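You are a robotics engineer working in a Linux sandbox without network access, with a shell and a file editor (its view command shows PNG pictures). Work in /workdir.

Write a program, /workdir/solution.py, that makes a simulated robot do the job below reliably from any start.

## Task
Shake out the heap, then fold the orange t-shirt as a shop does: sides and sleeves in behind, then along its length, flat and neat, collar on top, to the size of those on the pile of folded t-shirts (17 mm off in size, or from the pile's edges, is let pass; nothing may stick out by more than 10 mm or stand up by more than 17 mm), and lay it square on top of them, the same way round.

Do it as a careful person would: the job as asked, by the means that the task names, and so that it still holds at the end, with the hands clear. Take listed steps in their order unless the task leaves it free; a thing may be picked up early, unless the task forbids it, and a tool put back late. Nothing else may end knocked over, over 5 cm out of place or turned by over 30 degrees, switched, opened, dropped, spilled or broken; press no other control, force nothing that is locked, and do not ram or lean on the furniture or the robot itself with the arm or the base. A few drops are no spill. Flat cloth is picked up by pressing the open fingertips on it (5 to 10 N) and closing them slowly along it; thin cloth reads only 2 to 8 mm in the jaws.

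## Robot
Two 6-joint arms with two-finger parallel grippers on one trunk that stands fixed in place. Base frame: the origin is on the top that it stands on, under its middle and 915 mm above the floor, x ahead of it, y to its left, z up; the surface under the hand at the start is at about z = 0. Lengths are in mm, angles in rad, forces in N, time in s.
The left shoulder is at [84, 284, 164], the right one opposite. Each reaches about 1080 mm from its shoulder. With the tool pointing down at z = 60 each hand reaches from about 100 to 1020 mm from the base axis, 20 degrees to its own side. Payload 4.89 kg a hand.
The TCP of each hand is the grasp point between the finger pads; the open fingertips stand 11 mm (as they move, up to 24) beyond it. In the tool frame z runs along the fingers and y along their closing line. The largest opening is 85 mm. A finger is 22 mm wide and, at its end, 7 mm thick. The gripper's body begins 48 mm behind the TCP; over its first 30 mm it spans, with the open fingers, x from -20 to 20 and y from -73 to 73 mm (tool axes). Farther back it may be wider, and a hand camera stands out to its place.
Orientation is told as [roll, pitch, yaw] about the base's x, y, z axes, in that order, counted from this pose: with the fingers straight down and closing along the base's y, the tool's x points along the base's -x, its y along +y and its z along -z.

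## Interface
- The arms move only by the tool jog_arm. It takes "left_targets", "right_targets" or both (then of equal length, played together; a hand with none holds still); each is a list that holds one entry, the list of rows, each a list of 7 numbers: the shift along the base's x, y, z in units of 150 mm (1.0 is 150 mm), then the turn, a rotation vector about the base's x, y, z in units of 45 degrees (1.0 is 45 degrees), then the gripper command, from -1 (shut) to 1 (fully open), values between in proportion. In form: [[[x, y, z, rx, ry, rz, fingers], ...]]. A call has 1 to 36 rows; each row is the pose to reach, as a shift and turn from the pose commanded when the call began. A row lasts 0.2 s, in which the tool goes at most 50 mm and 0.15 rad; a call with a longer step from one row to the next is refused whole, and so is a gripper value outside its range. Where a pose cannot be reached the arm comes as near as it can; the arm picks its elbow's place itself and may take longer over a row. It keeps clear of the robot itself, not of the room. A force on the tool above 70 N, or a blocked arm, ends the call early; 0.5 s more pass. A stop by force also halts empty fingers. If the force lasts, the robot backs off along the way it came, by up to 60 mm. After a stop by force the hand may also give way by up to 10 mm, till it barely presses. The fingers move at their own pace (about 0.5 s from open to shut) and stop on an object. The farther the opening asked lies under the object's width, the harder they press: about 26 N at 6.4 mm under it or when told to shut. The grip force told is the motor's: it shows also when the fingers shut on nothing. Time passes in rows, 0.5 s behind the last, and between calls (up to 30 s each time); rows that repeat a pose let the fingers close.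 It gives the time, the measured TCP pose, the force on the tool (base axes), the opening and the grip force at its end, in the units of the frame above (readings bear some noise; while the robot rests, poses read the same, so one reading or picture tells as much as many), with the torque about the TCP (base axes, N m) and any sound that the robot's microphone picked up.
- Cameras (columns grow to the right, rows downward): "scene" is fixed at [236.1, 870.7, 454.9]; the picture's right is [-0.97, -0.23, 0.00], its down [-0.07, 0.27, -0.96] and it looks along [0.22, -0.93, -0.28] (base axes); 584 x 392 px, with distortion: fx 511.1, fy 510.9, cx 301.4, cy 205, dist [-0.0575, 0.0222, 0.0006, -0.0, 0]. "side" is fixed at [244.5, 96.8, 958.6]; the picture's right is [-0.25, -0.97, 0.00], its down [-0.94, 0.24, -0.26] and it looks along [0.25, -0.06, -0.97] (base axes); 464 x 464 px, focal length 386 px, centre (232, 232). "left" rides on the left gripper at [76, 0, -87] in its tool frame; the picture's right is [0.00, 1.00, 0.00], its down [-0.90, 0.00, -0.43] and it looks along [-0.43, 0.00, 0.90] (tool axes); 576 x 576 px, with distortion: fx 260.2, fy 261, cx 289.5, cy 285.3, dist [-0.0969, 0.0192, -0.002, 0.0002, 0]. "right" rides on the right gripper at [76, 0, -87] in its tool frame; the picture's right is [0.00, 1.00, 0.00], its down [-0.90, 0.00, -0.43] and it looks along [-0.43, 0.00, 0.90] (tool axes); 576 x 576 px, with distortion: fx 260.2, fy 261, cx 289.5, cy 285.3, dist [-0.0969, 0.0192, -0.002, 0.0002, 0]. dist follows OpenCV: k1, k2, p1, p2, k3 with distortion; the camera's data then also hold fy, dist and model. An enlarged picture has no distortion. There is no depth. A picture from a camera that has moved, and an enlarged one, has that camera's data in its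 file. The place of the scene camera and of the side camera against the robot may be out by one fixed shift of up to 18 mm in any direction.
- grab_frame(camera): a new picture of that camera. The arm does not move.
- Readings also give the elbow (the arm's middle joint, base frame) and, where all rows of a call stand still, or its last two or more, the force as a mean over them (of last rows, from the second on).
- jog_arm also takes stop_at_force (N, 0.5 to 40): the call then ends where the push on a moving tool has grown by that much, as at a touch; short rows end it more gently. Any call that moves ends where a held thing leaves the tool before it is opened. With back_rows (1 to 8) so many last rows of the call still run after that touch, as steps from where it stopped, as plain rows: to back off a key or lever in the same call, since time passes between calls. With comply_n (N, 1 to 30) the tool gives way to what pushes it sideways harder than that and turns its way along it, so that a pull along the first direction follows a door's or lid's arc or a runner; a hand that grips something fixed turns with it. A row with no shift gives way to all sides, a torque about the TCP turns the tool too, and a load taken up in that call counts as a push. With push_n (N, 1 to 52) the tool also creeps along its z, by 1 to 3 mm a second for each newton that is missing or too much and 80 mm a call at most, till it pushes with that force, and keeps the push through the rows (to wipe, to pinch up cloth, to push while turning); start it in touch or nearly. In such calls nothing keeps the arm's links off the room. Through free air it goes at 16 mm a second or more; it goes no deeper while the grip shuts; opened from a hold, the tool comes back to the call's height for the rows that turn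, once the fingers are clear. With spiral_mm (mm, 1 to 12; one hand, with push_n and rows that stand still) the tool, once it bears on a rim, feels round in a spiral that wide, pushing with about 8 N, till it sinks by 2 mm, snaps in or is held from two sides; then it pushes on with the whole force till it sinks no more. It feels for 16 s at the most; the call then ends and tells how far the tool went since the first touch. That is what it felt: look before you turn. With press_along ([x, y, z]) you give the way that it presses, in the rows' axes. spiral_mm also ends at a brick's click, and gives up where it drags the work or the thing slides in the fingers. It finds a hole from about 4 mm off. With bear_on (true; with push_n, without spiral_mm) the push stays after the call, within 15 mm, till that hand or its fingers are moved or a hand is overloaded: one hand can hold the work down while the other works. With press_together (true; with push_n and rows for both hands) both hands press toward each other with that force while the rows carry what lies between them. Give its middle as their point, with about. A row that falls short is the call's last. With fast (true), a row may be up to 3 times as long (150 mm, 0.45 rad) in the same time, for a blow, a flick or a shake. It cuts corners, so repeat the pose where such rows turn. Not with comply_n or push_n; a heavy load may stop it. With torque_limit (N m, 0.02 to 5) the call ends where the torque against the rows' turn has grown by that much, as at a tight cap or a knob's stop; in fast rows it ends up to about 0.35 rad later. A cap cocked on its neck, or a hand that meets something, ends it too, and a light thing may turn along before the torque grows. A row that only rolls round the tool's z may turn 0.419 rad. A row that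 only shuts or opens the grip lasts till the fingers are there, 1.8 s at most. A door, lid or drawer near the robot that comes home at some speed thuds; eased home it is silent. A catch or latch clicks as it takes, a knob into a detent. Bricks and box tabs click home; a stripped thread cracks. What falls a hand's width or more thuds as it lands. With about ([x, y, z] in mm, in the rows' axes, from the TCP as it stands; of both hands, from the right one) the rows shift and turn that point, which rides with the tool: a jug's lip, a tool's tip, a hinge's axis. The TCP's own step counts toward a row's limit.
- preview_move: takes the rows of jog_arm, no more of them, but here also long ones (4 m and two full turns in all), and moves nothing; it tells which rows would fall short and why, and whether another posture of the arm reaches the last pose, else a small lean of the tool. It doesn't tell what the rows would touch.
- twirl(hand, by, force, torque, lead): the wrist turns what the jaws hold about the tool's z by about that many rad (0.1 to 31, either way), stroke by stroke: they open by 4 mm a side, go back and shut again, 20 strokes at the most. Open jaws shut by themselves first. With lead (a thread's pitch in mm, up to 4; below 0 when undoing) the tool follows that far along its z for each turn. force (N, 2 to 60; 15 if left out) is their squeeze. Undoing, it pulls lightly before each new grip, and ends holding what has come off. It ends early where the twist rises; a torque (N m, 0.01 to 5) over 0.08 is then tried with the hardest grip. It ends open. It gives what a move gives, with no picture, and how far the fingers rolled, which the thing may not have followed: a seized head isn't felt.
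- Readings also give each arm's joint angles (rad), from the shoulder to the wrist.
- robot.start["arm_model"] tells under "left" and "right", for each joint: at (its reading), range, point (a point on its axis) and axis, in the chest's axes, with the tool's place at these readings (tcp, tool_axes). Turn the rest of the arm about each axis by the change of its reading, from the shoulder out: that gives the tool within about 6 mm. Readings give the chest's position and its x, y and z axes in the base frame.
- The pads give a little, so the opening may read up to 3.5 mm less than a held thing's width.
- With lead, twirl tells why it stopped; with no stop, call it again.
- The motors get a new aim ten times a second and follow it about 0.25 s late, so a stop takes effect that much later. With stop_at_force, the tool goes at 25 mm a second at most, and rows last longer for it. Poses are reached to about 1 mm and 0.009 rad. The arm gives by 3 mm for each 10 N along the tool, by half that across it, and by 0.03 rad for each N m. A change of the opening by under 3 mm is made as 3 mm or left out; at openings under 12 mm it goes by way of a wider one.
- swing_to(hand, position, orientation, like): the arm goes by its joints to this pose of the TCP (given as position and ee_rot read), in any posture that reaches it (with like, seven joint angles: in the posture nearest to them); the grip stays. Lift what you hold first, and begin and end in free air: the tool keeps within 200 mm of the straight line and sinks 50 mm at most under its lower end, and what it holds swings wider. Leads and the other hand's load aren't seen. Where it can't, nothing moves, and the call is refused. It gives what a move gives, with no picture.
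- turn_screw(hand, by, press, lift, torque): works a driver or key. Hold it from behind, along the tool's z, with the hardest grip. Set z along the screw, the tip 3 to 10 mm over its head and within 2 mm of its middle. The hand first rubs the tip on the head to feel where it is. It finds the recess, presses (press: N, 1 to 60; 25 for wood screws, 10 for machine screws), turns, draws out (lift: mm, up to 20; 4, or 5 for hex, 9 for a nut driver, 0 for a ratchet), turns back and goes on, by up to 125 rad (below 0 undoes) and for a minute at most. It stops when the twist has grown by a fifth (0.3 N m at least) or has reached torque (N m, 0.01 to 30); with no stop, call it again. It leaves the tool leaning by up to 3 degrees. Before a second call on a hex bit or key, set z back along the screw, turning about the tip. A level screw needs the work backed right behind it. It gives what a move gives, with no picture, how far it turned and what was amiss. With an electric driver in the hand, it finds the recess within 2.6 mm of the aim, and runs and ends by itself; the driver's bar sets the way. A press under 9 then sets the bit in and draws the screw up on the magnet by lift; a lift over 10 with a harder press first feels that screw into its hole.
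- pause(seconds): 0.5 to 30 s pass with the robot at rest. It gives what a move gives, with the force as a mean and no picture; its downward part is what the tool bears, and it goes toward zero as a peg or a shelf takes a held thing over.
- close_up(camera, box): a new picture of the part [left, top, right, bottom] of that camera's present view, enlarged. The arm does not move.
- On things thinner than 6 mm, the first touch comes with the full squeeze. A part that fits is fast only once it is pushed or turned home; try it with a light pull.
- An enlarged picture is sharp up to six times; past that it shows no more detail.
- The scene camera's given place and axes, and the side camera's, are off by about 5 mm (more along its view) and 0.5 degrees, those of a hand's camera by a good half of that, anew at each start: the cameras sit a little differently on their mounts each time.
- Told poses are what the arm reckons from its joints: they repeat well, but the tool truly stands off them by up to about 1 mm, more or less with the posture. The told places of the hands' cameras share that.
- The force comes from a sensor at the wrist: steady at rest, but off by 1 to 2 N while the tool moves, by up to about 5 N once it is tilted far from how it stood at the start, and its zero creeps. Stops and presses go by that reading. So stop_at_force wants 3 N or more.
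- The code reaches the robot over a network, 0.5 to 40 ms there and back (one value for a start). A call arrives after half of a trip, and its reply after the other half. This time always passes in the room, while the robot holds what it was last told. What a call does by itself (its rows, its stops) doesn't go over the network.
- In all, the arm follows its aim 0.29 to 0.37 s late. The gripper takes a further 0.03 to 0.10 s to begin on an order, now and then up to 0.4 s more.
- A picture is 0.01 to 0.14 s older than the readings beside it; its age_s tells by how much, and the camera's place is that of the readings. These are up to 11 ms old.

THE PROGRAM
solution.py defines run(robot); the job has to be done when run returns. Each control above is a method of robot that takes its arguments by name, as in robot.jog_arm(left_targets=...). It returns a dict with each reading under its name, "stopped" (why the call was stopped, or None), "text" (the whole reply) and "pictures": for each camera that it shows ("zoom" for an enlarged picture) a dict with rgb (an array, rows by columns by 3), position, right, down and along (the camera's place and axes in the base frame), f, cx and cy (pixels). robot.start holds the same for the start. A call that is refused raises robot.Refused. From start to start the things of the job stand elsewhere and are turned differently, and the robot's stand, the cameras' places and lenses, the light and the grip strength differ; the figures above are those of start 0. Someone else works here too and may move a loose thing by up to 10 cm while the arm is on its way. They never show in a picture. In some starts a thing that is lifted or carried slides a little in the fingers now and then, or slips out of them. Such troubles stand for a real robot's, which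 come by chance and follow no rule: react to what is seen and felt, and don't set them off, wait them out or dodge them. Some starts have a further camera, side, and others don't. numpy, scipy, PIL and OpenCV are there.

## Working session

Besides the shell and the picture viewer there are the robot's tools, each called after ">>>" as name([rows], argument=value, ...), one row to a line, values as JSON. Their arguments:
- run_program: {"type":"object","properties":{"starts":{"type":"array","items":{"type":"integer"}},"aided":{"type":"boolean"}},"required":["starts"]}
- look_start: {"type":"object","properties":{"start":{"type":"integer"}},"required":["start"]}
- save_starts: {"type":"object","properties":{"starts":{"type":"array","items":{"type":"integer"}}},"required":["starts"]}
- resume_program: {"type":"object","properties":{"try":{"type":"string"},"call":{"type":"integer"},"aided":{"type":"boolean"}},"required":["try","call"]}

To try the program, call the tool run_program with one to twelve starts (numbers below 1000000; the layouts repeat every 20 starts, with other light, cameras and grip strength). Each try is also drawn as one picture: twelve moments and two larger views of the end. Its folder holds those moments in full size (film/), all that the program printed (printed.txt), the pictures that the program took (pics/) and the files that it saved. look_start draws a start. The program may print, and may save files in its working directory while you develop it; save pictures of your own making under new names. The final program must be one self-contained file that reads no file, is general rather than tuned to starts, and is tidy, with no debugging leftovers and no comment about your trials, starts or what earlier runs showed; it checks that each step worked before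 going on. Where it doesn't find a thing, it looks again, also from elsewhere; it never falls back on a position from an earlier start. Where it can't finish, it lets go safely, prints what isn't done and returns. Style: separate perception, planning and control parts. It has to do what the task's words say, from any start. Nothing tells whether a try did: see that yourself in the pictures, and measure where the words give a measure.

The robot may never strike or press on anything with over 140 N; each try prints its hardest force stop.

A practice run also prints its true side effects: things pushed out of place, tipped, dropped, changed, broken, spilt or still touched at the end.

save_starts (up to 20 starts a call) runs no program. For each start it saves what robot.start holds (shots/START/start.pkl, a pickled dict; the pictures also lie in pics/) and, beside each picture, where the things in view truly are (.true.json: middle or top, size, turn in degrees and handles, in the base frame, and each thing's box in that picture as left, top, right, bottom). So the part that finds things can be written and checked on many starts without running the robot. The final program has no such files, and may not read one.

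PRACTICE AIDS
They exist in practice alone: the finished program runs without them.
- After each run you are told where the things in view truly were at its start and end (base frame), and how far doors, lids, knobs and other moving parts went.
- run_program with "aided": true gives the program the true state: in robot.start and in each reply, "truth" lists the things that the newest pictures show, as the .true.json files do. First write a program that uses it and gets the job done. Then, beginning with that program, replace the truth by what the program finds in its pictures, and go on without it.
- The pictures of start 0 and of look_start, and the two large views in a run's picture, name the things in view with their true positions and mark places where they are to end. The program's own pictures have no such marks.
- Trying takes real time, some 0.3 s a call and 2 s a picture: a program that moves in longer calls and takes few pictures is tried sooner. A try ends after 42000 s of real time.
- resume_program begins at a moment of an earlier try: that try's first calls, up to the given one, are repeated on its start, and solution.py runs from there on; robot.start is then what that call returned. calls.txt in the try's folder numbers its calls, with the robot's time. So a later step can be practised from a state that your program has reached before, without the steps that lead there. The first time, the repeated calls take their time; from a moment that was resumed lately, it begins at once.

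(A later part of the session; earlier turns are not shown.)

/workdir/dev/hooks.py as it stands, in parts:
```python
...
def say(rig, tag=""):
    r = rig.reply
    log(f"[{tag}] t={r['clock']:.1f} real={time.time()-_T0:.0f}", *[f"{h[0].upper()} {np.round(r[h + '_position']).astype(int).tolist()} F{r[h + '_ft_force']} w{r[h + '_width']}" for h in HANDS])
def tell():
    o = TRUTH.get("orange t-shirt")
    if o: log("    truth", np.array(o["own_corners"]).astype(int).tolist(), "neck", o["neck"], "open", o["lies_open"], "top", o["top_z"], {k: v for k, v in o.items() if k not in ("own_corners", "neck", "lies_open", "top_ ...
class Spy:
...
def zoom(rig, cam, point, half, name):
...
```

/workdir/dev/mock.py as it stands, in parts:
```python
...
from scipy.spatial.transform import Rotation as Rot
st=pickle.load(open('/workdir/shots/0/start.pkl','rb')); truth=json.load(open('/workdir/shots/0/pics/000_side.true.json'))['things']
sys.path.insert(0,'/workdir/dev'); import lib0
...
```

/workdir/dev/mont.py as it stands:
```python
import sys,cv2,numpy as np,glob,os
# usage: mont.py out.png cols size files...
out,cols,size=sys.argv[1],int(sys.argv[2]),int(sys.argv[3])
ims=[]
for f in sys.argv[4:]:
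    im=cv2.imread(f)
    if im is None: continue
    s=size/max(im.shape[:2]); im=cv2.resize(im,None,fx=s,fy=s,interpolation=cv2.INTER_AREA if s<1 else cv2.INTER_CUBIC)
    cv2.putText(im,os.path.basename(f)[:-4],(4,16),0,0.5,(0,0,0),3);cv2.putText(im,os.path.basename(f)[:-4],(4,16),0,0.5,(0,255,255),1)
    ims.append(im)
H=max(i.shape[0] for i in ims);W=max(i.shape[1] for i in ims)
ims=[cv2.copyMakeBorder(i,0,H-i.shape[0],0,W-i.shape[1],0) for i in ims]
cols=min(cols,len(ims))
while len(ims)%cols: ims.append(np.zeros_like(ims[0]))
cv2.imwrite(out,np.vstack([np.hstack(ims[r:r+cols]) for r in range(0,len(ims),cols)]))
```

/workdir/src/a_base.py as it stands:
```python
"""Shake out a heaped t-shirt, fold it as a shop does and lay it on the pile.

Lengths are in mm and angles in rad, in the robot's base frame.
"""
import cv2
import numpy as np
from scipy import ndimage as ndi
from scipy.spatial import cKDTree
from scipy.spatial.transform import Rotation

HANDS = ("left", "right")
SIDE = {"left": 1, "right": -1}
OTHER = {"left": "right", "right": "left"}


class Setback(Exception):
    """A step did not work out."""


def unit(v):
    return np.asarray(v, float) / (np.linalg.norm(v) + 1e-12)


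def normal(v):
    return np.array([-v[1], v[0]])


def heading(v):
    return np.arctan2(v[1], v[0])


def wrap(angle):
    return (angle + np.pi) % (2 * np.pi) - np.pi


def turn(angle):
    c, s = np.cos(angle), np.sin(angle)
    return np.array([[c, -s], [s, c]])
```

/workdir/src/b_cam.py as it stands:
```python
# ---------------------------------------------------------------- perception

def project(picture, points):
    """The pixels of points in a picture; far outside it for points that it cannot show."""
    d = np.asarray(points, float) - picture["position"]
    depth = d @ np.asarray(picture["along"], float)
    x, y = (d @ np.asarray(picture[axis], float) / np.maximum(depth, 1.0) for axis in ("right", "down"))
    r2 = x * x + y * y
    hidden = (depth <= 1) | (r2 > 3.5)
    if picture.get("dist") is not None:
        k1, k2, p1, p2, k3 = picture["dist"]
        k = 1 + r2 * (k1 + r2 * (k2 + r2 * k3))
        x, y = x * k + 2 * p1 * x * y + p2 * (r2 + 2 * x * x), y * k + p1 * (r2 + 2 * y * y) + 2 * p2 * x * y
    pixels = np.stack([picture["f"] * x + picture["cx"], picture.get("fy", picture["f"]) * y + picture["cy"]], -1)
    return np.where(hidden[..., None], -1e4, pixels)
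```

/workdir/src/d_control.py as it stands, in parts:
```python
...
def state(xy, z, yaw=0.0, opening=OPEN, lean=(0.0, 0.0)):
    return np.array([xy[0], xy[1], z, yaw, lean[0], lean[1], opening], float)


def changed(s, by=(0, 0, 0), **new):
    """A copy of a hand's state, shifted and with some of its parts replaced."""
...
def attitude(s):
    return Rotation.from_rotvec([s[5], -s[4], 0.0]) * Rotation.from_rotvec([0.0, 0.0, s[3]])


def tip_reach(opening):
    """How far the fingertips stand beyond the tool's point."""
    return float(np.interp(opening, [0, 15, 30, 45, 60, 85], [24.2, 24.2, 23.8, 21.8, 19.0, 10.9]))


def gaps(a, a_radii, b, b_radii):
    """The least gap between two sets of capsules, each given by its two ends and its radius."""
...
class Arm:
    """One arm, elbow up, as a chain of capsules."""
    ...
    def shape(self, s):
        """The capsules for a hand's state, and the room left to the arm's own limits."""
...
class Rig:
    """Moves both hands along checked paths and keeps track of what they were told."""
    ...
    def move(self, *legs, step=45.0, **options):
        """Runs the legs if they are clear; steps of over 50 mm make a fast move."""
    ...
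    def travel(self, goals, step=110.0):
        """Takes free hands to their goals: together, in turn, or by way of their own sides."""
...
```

View /tmp/m.png

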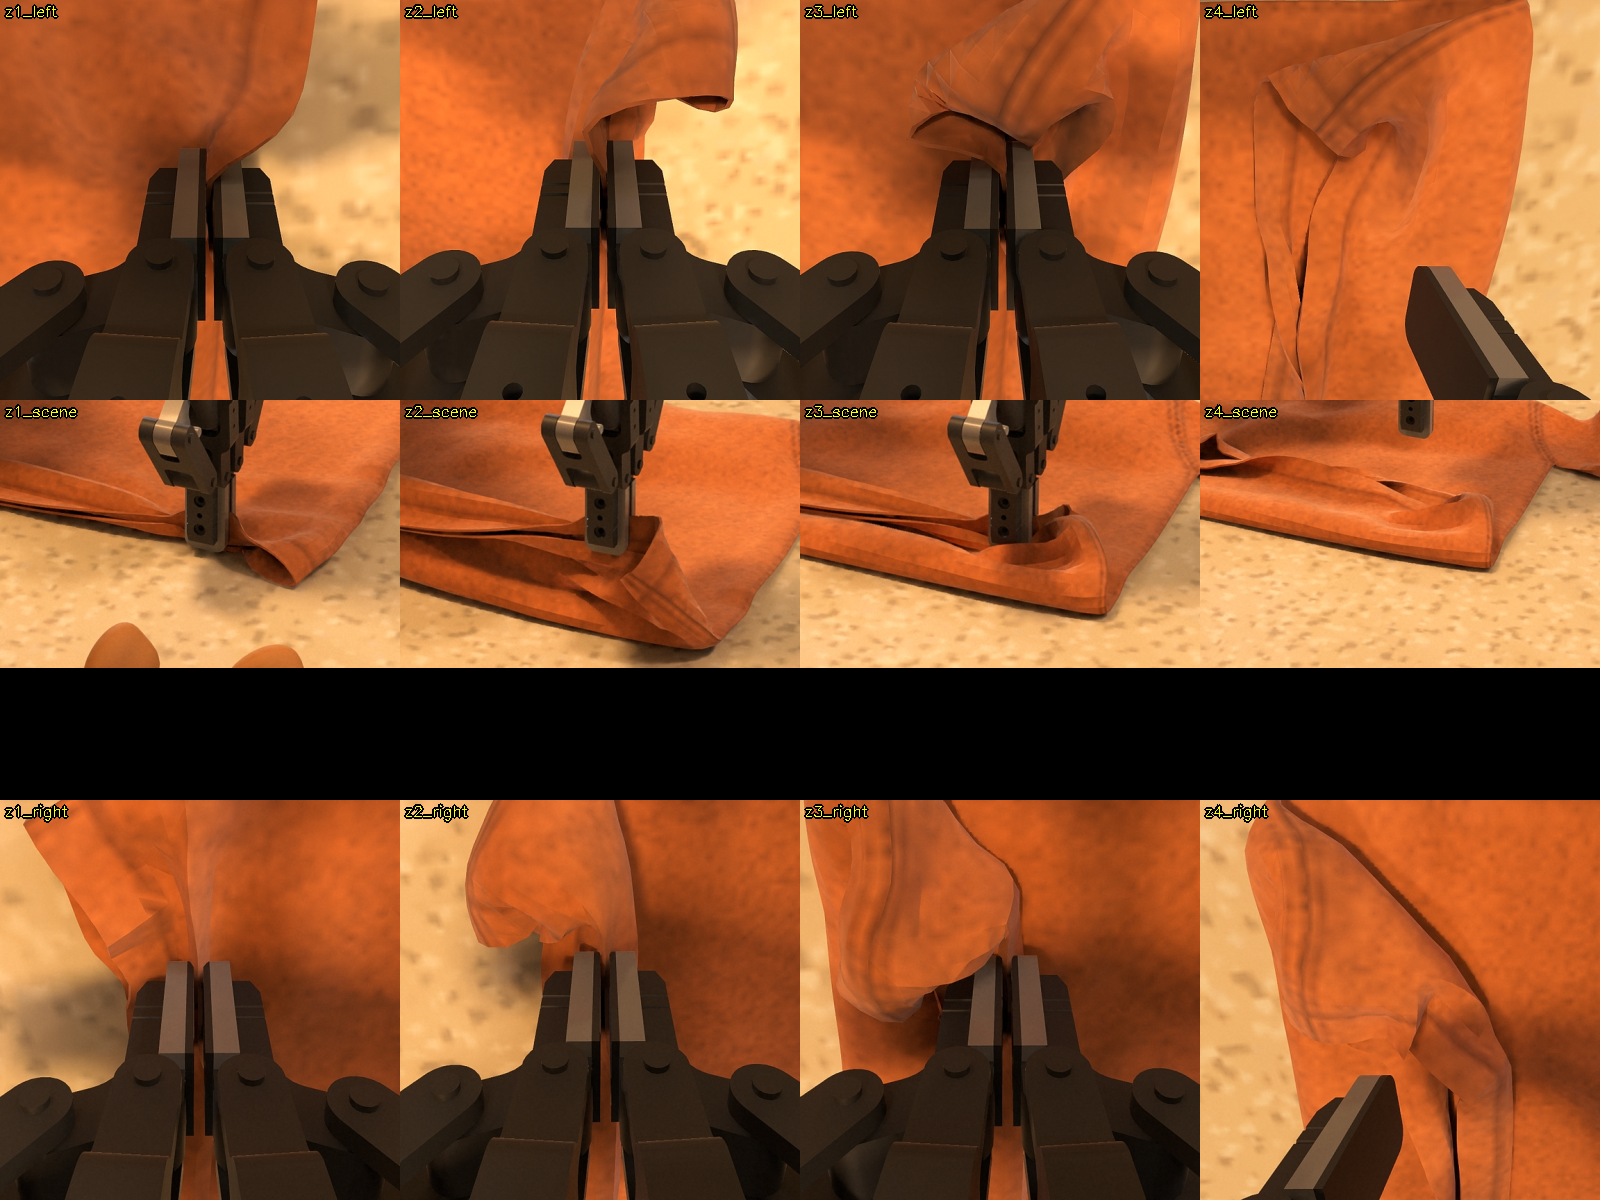

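```bash
cd /workdir
cat > dev/e6.py <<'E'
def run(robot):
    rig = Rig(Spy(robot))
    a, b = np.array([568, 211.]), np.array([531, -104.])
    t_ = unit(b - a); e = normal(t_)
    site = {"left": a + 15 * t_, "right": b - 15 * t_}
    yaw = {h: heading(e) - SIDE[h] * np.pi / 2 for h in HANDS}
    inner, w0 = CFG["inner"], CFG["w0"]
    def at(h, w, dz): return state(site[h] + e * (max(w, 2) / 2 - inner[h]), tip_reach(w) + dz, yaw[h], w)
    n = [0]
    def shots():
        n[0] += 1
        for h in HANDS: zoom(rig, h, rig.at[h][:3] + attitude(rig.at[h]).apply([0, 0, -18]), 50, f"z{n[0]}_{h}")
        zoom(rig, "scene", rig.at["left"][:3] - [0, 0, 10], 70, f"z{n[0]}_scene")
    rig.travel({h: at(h, w0[h], 40) for h in HANDS})
    P = CFG["press"]
    rig.move({h: at(h, w0[h], 12) for h in HANDS}, {**{h: at(h, w0[h], 1 - P) for h in HANDS}, "rows": 2})
    say(rig, "down")
    rig.move(*[{h: at(h, w0[h] * f, f - P) for h in HANDS} for f in (0.75, 0.5, 0.25, 0, 0)])
    say(rig, "pinched"); shots()
    def tips(h, xy, z, th, w): return state(xy - e * 24 * np.sin(th), z + 24 * np.cos(th), yaw[h], w, e * th)
    p0 = {h: rig.at[h][:2].copy() for h in HANDS}; r = CFG["r"]; th = {h: np.radians(CFG["lean"][h]) for h in HANDS}
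    legs = [{h: tips(h, p0[h] - e * r * (1 - np.cos(t)), 0.8 * r * np.sin(t) + CFG["zend"][h] * t / np.pi, th[h] * t / np.pi, 0) for h in HANDS} for t in np.linspace(0, np.pi, 9)[1:]]
    rig.move(*legs[:4]); say(rig, "up"); shots()
    rig.move(*legs[4:]); say(rig, "over"); shots()
    p1 = dict(rig.at)
    rig.move(*[{h: changed(p1[h], (*(-e * CFG["release"][h][k][0]), CFG["release"][h][k][1]), opening=CFG["release"][h][k][2]) for h in HANDS} for k in range(4)])
    say(rig, "released")
    rig.move({h: changed(rig.at[h], (0, 0, 45), lean=(0, 0), opening=85) for h in HANDS}, step=100)
    n[0] += 1
    for h in HANDS: zoom(rig, h, [*(p0[h] - 2 * r * e), 5], 70, f"z{n[0]}_{h}")
    zoom(rig, "scene", [*(p0["left"] - 2 * r * e), 5], 90, f"z{n[0]}_scene"); tell()
CFG = dict(inner={"left": 20, "right": 20}, w0={"left": 32, "right": 32}, press=2.0, r=48, lean={"left": 40, "right": 0}, zend={"left": 12, "right": 8},
           release={"left": [(0, 2, 16), (5, 3, 16), (20, 6, 16), (35, 14, 16)], "right": [(8, 0, 20), (16, 0, 30), (35, 0, 30), (55, 0, 30)]})
E
cat src/a_base.py src/b_cam.py src/d_control.py dev/hooks.py dev/e6.py > solution.py
```

```text
(no output)
```

>>> resume_program(try="006_start15", call=17, aided=true)

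```text
start 15: the program crashed; ended at 49 s after 23 calls; force stops 0; side effects: child tee is still touched; picture: runs/009_start15/film.png
truly, at the start (base frame, mm): orange t-shirt middle [354.0, 77.0, 32.0], its own corners (two of the hem, then the upper outer ends) [[350.0, 156.0, 1.0], [358.0, 84.0, 1.0], [256.0, 28.0, 1.0], [431.0, 132.0, 1.0]], the middle of its top edge [332.0, -7.0, 5.0], 21% lying open; salad spinner lid middle [578.0, 530.0, 148.0], turned to -0.0 degrees (shut 0.0, open 100.0); salad spinner crank middle [580.0, 375.0, 69.0], turned to -0.0 degrees (shut 0.0, open 360.0); nutcracker lever middle [834.0, 361.0, 245.0], turned to 85.0 degrees (shut 0.0, open 85.0); ramekin middle [584.0, -208.0, 23.0], turned -97.0 degrees; salad spinner basket middle [580.0, 530.0, 63.0], turned to 0.0 degrees (shut 0.0, open 90.0); salad spinner middle [580.0, 522.0, 70.0], turned -90.0 degrees; sealed box of foil sheets middle [765.0, -100.0, 45.0], turned -76.0 degrees; walnut middle [664.0, 280.0, 14.0], turned -88.0 degrees; walnut middle [670.0, 212.0, 14.0], turned -55.0 degrees; paper towel roll middle [846.0, 499.0, 140.0], turned 1.0 degrees; folded blue t-shirt middle [305.0, 526.0, 31.0], turned -92.0 degrees; folded green t-shirt middle [306.0, 520.0, 10.0], turned -93.0 degrees; walnut middle [674.0, 145.0, 14.0], turned -11.0 degrees
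truly, at the end (base frame, mm): orange t-shirt middle [340.0, 76.0, 8.0], its own corners (two of the hem, then the upper outer ends) [[455.0, 226.0, 13.0], [418.0, -85.0, 19.0], [249.0, -137.0, 13.0], [240.0, 311.0, 2.0]], the middle of its top edge [305.0, 87.0, 4.0], 59% lying open; ramekin middle [584.0, -208.0, 23.0], turned -97.0 degrees; salad spinner crank middle [580.0, 375.0, 69.0], turned to -0.0 degrees (shut 0.0, open 360.0); walnut middle [670.0, 212.0, 14.0], turned -55.0 degrees; walnut middle [664.0, 280.0, 14.0], turned -88.0 degrees; walnut middle [674.0, 145.0, 14.0], turned -11.0 degrees; salad spinner middle [580.0, 522.0, 70.0], turned -90.0 degrees; folded green t-shirt middle [306.0, 520.0, 10.0], turned -93.0 degrees; folded blue t-shirt middle [305.0, 526.0, 31.0], turned -92.0 degrees; sealed box of foil sheets middle [765.0, -100.0, 45.0], turned -76.0 degrees; salad spinner basket middle [580.0, 530.0, 63.0], turned to 0.0 degrees (shut 0.0, open 90.0); salad spinner lid middle [578.0, 530.0, 148.0], turned to -0.0 degrees (shut 0.0, open 100.0); nutcracker middle [826.0, 259.0, 37.0], turned -4.0 degrees
truly, parts that move: salad spinner lid turns from 0 (shut) to 100 (open) degrees: -0 at the start, -0 to -0 on the way, -0 at the end; salad spinner crank turns from 0 (shut) to 360 (open) degrees: -0 at the start, -0 to -0 on the way, -0 at the end; nutcracker lever turns from 0 (shut) to 85 (open) degrees: 85 at the start, 85 to 85 on the way, 85 at the end; salad spinner basket turns from 0 (shut) to 90 (open) degrees: 0 at the start, 0 to 0 on the way, 0 at the end
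Traceback (most recent call last):
  File "solution.py", line 324, in run
    rig.move(*[{h: changed(p1[h], (*(-e * CFG["release"][h][k][0]), CFG["release"][h][k][1]), opening=CFG["release"][h][k][2]) for h in HANDS} for k in range(4)])
    ~~~~~~~~^^^^^^^^^^^^^^^^^^^^^^^^^^^^^^^^^^^^^^^^^^^^^^^^^^^^^^^^^^^^^^^^^^^^^^^^^^^^^^^^^^^^^^^^^^^^^^^^^^^^^^^^^^^^^^^^^^^^^^^^^^^^^^^^^^^^^^^^^^^^^^^^^^^^^^
  File "solution.py", line 233, in move
    raise Setback("the arms have no room for a move")
<run_path>.Setback: the arms have no room for a move
```

```bash
cd /workdir; R=runs/009_start15; cat $R/log.txt; python3 dev/mont.py /tmp/m.png 4 360 $R/z?_left.png $R/z?_scene.png $R/z?_right.png
```

```text
[down] t=42.3 real=22 L [563, 197, 24] F[-0.8, 0.6, 4.6] w32.5 R [529, -88, 25] F[-0.3, -0.5, 6.5] w32.8
[pinched] t=44.0 real=46 L [549, 198, 25] F[1.4, -0.6, 7.3] w2.4 R [516, -86, 26] F[2.4, -0.7, 8.8] w2.0
[up] t=45.8 real=75 L [492, 205, 68] F[-0.6, -0.6, -1.0] w2.4 R [466, -81, 67] F[0.3, 0.2, 0.2] w2.0
[over] t=48.4 real=115 L [437, 211, 31] F[-0.4, -0.8, 0.1] w2.4 R [418, -76, 32] F[0.3, 0.7, 1.6] w2.0
```

View /tmp/m.png

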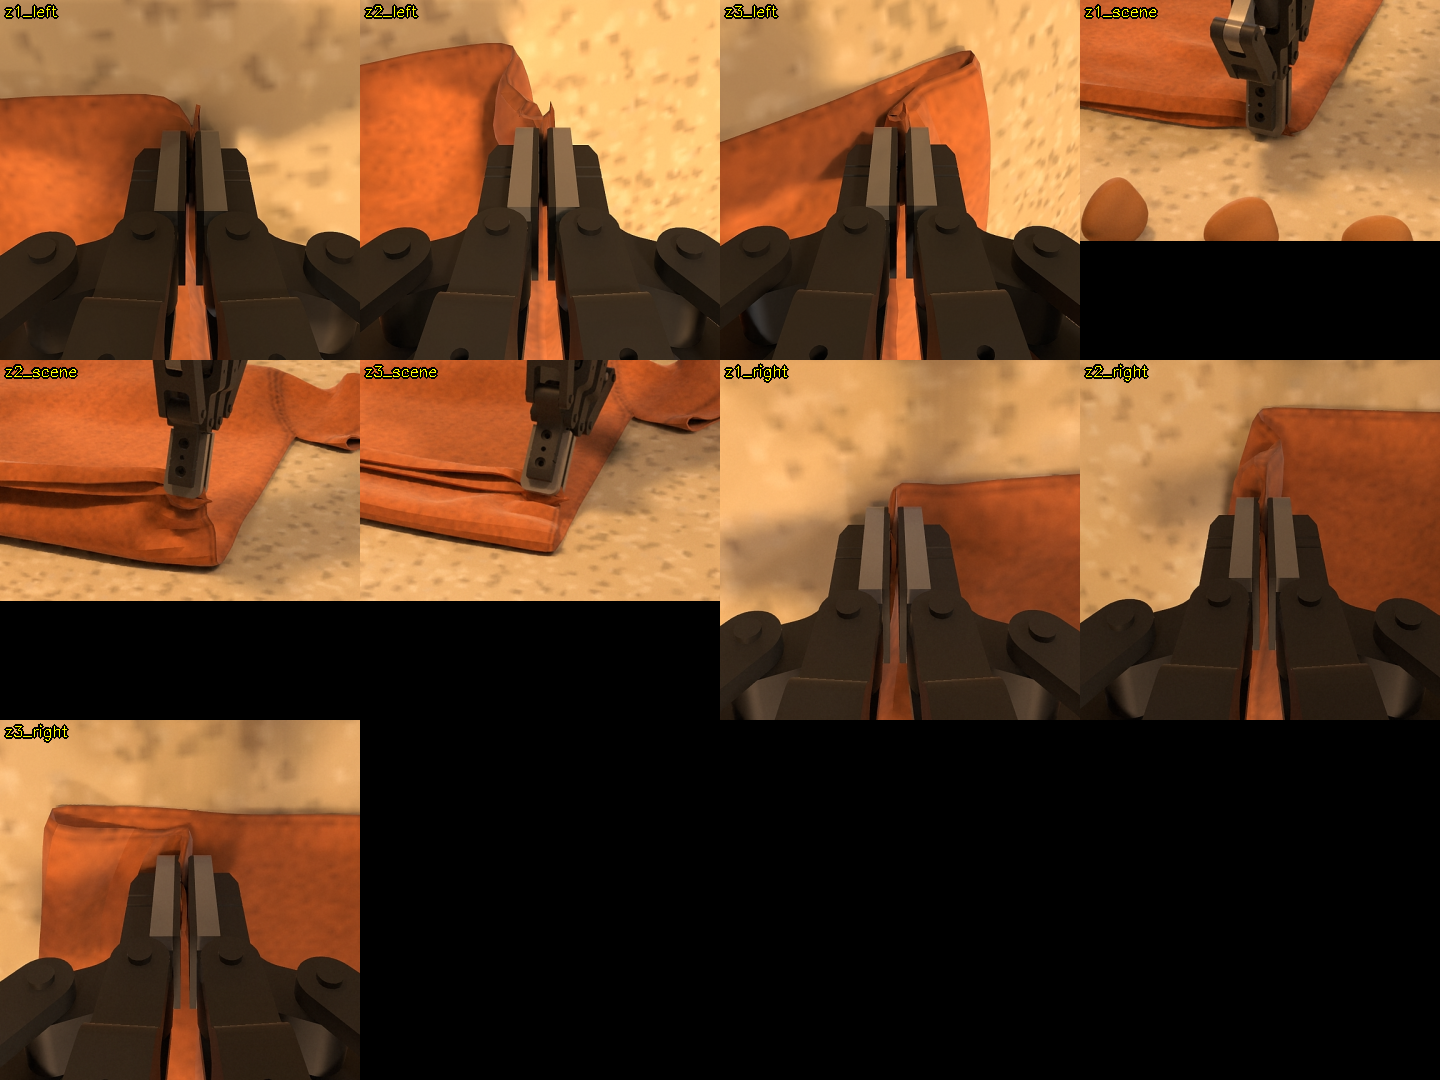

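```bash
cd /workdir
cat > dev/carry_search.py <<'E'
import pickle,json,itertools,sys
exec(open('/workdir/src/a_base.py').read()); exec(open('/workdir/src/d_control.py').read())
class R: start=pickle.load(open('/workdir/shots/0/start.pkl','rb'))
rig=Rig(R)
piles=[]
for k in range(20):
    for cam in ('side','scene','left'):
        t=json.load(open(f'/workdir/shots/{k}/pics/000_{cam}.true.json'))['things']
        b=[o for o in t if 'blue' in o['name']]
        if b: piles.append((k,np.array(b[0]['centre'][:2]),np.radians(b[0]['yaw']+90))); break
def tips(p,yaw,lean):
    s=state(p[:2],p[2],yaw,0,lean); s[:3]-=attitude(s).apply([0,0,-24]); return s
D=np.radians
if __name__=='__main__':
  for k,c,a in piles:
    e=np.array([np.cos(a),np.sin(a)]); n=normal(e); line=f'{k:2d} {c.astype(int)} {np.degrees(a):4.0f} '
    for f in (0,0.33,0.66,1):
        x=-106+f*198; z=42+215-f*195
        opt={}
        for h in HANDS:
            p=np.r_[c+e*x+n*SIDE[h]*78,z]; o=[]
            for le in range(-70,41,15):
                for ln in ((-40,-20,0,20) if h=='left' else (0,15,30,45,60)):
                    if np.hypot(le,ln)>80: continue
                    for y in (-1,1):
                        s=tips(p,a+y*np.pi/2,D(le)*e+D(ln)*n); parts,room=rig.arms[h].shape(s)
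                        if h=='left':
                            q=np.r_[c+e*x-n*94,z]; room=min(room,10+gaps(np.array([[q,q*[1,1,0]+[0,0,50]],[q,q+np.r_[n*189,0]]]),np.array([8.,8]),parts[:5],Arm.RADII[:5]))
                        if room>0: o.append((le,ln,y,parts,room))
            opt[h]=o
        best=(-99,-99)
        for l in opt['left']:
            for r in opt['right']:
                g=min(l[4],r[4],gaps(l[3],Arm.RADII,r[3],Arm.RADII)-5)
                sc=min(g,25)-0.08*(abs(l[0])+abs(r[0]))-0.15*(abs(l[1])+abs(r[1]))
                if sc>best[0]: best=(sc,round(g),l[:3],r[:3])
        line+=' | '+' '.join(str(v).replace(' ','') for v in best[1:])
    print(line,flush=True)
E
time python3 dev/carry_search.py
```

```text
 0 [299 514]    5  | 32 (-40,20,-1) (-10,30,-1) | 28 (-10,0,-1) (-25,15,-1) | 40 (5,0,-1) (-10,15,-1) | 42 (5,0,-1) (5,15,-1)
 1 [306 584]   23  | 26 (-25,0,-1) (-10,45,-1) | 32 (-10,0,-1) (5,45,-1) | 33 (5,0,-1) (5,30,-1) | 33 (5,0,-1) (20,30,-1)
 2 [273 518]  -19  | 11 (-25,0,-1) (-40,15,1) | 27 (-25,0,-1) (-40,15,1) | 24 (5,0,1) (-25,0,1) | 31 (5,0,-1) (-10,0,1)
 4 [284 533]  -13  | 12 (-25,0,-1) (-40,15,-1) | 27 (-10,0,-1) (-40,15,-1) | 28 (5,0,-1) (-25,15,-1) | 42 (5,0,-1) (-10,15,-1)
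 5 [300 500]  -10  | 27 (-40,0,-1) (-40,15,-1) | 32 (-10,0,-1) (-25,15,-1) | 31 (5,0,-1) (-10,15,-1) | 27 (20,0,-1) (5,0,1)
 6 [270 503]    1  | 15 (20,0,1) (35,30,-1) | 27 (-25,0,-1) (-25,15,-1) | 27 (-10,0,-1) (-10,15,-1) | 27 (5,0,-1) (5,15,-1)
 7 [305 506]    4  | 24 (-25,20,-1) (5,30,-1) | 35 (-10,0,-1) (-25,15,-1) | 42 (5,0,-1) (-10,15,-1) | 44 (5,0,-1) (5,15,-1)
 8 [360 621]   -4  | 24 (-10,0,-1) (-25,45,1) | 28 (5,0,-1) (-10,45,-1) | 27 (5,0,-1) (5,30,-1) | 27 (5,0,-1) (20,30,-1)
 9 [291 510]   -6  | 25 (-55,0,-1) (-40,15,-1) | 28 (-10,0,-1) (-25,15,-1) | 25 (5,0,-1) (-10,15,-1) | 28 (5,0,-1) (5,15,-1)
10 [304 499]    4  | 25 (-25,20,-1) (5,30,-1) | 42 (-10,0,-1) (-25,15,-1) | 43 (5,0,-1) (-10,15,-1) | 44 (5,0,-1) (5,15,-1)
11 [283 502]  -10  | 24 (-70,0,-1) (-40,15,-1) | 27 (-25,0,-1) (-25,15,-1) | 25 (-10,0,-1) (-10,15,-1) | 23 (5,0,-1) (-10,0,1)
13 [296 527]  -16  | 15 (-25,0,-1) (-40,15,1) | 27 (-10,0,-1) (-40,15,-1) | 30 (5,0,-1) (-25,15,-1) | 34 (5,0,-1) (-10,15,-1)
15 [305 526]   -2  | 34 (-40,0,-1) (-25,30,-1) | 32 (-10,0,-1) (-25,15,-1) | 35 (5,0,-1) (-10,15,-1) | 37 (5,0,-1) (5,15,-1)
16 [275 532]   23  | 25 (-40,20,-1) (-10,30,-1) | 27 (-25,0,-1) (-10,30,-1) | 33 (-10,0,-1) (5,30,-1) | 55 (5,0,-1) (5,30,-1)
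17 [284 527]   11  | 31 (-40,20,-1) (-10,30,-1) | 26 (-25,0,-1) (-10,30,-1) | 27 (5,0,-1) (-10,15,-1) | 40 (5,0,-1) (5,15,-1)
18 [285 510]   13  | 24 (-40,20,-1) (-10,30,-1) | 29 (-10,0,-1) (-25,30,-1) | 36 (5,0,-1) (-10,15,-1) | 44 (5,0,-1) (5,15,-1)
real	0m12.522s
user	0m12.458s
sys	0m0.122s
```

```bash
cd /workdir && python3 - <<'E'
import json
for o in json.load(open('shots/0/pics/000_scene.true.json'))['things']:
    if 'spinner' in o['name']: print(o)
E
python3 dev/mont.py /tmp/m.png 3 576 runs/006_start15/pics/002_left.png runs/006_start2/pics/002_left.png shots/2/pics/000_scene.png
```

```text
{'name': 'salad spinner lid', 'centre': [578.0, 530.0, 148.0], 'handles': [[445.0, 530.0, 147.0]], 'moves': 'turns', 'axis': [0.0, 1.0, 0.0], 'pivot': [704.0, 530.0, 144.0], 'now': -0.0, 'shut_open': [0.0, 100.0], 'box': [-6, 317, 193, 413]}
{'name': 'salad spinner crank', 'centre': [580.0, 375.0, 69.0], 'handles': [[580.0, 365.0, 62.0]], 'moves': 'turns', 'axis': [0.0, -1.0, 0.0], 'pivot': [580.0, 390.0, 105.0], 'now': -0.0, 'shut_open': [0.0, 360.0]}
{'name': 'salad spinner basket', 'centre': [580.0, 530.0, 63.0], 'moves': 'turns', 'axis': [0.0, 0.0, 1.0], 'pivot': [580.0, 530.0, 30.0], 'now': 0.0, 'shut_open': [0.0, 90.0]}
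{'name': 'salad spinner', 'centre': [580.0, 522.0, 70.0], 'size': [255.0, 240.0, 140.0], 'yaw': -90.0, 'tilt': 0, 'foot_top_z': [0.0, 140.0]}
```

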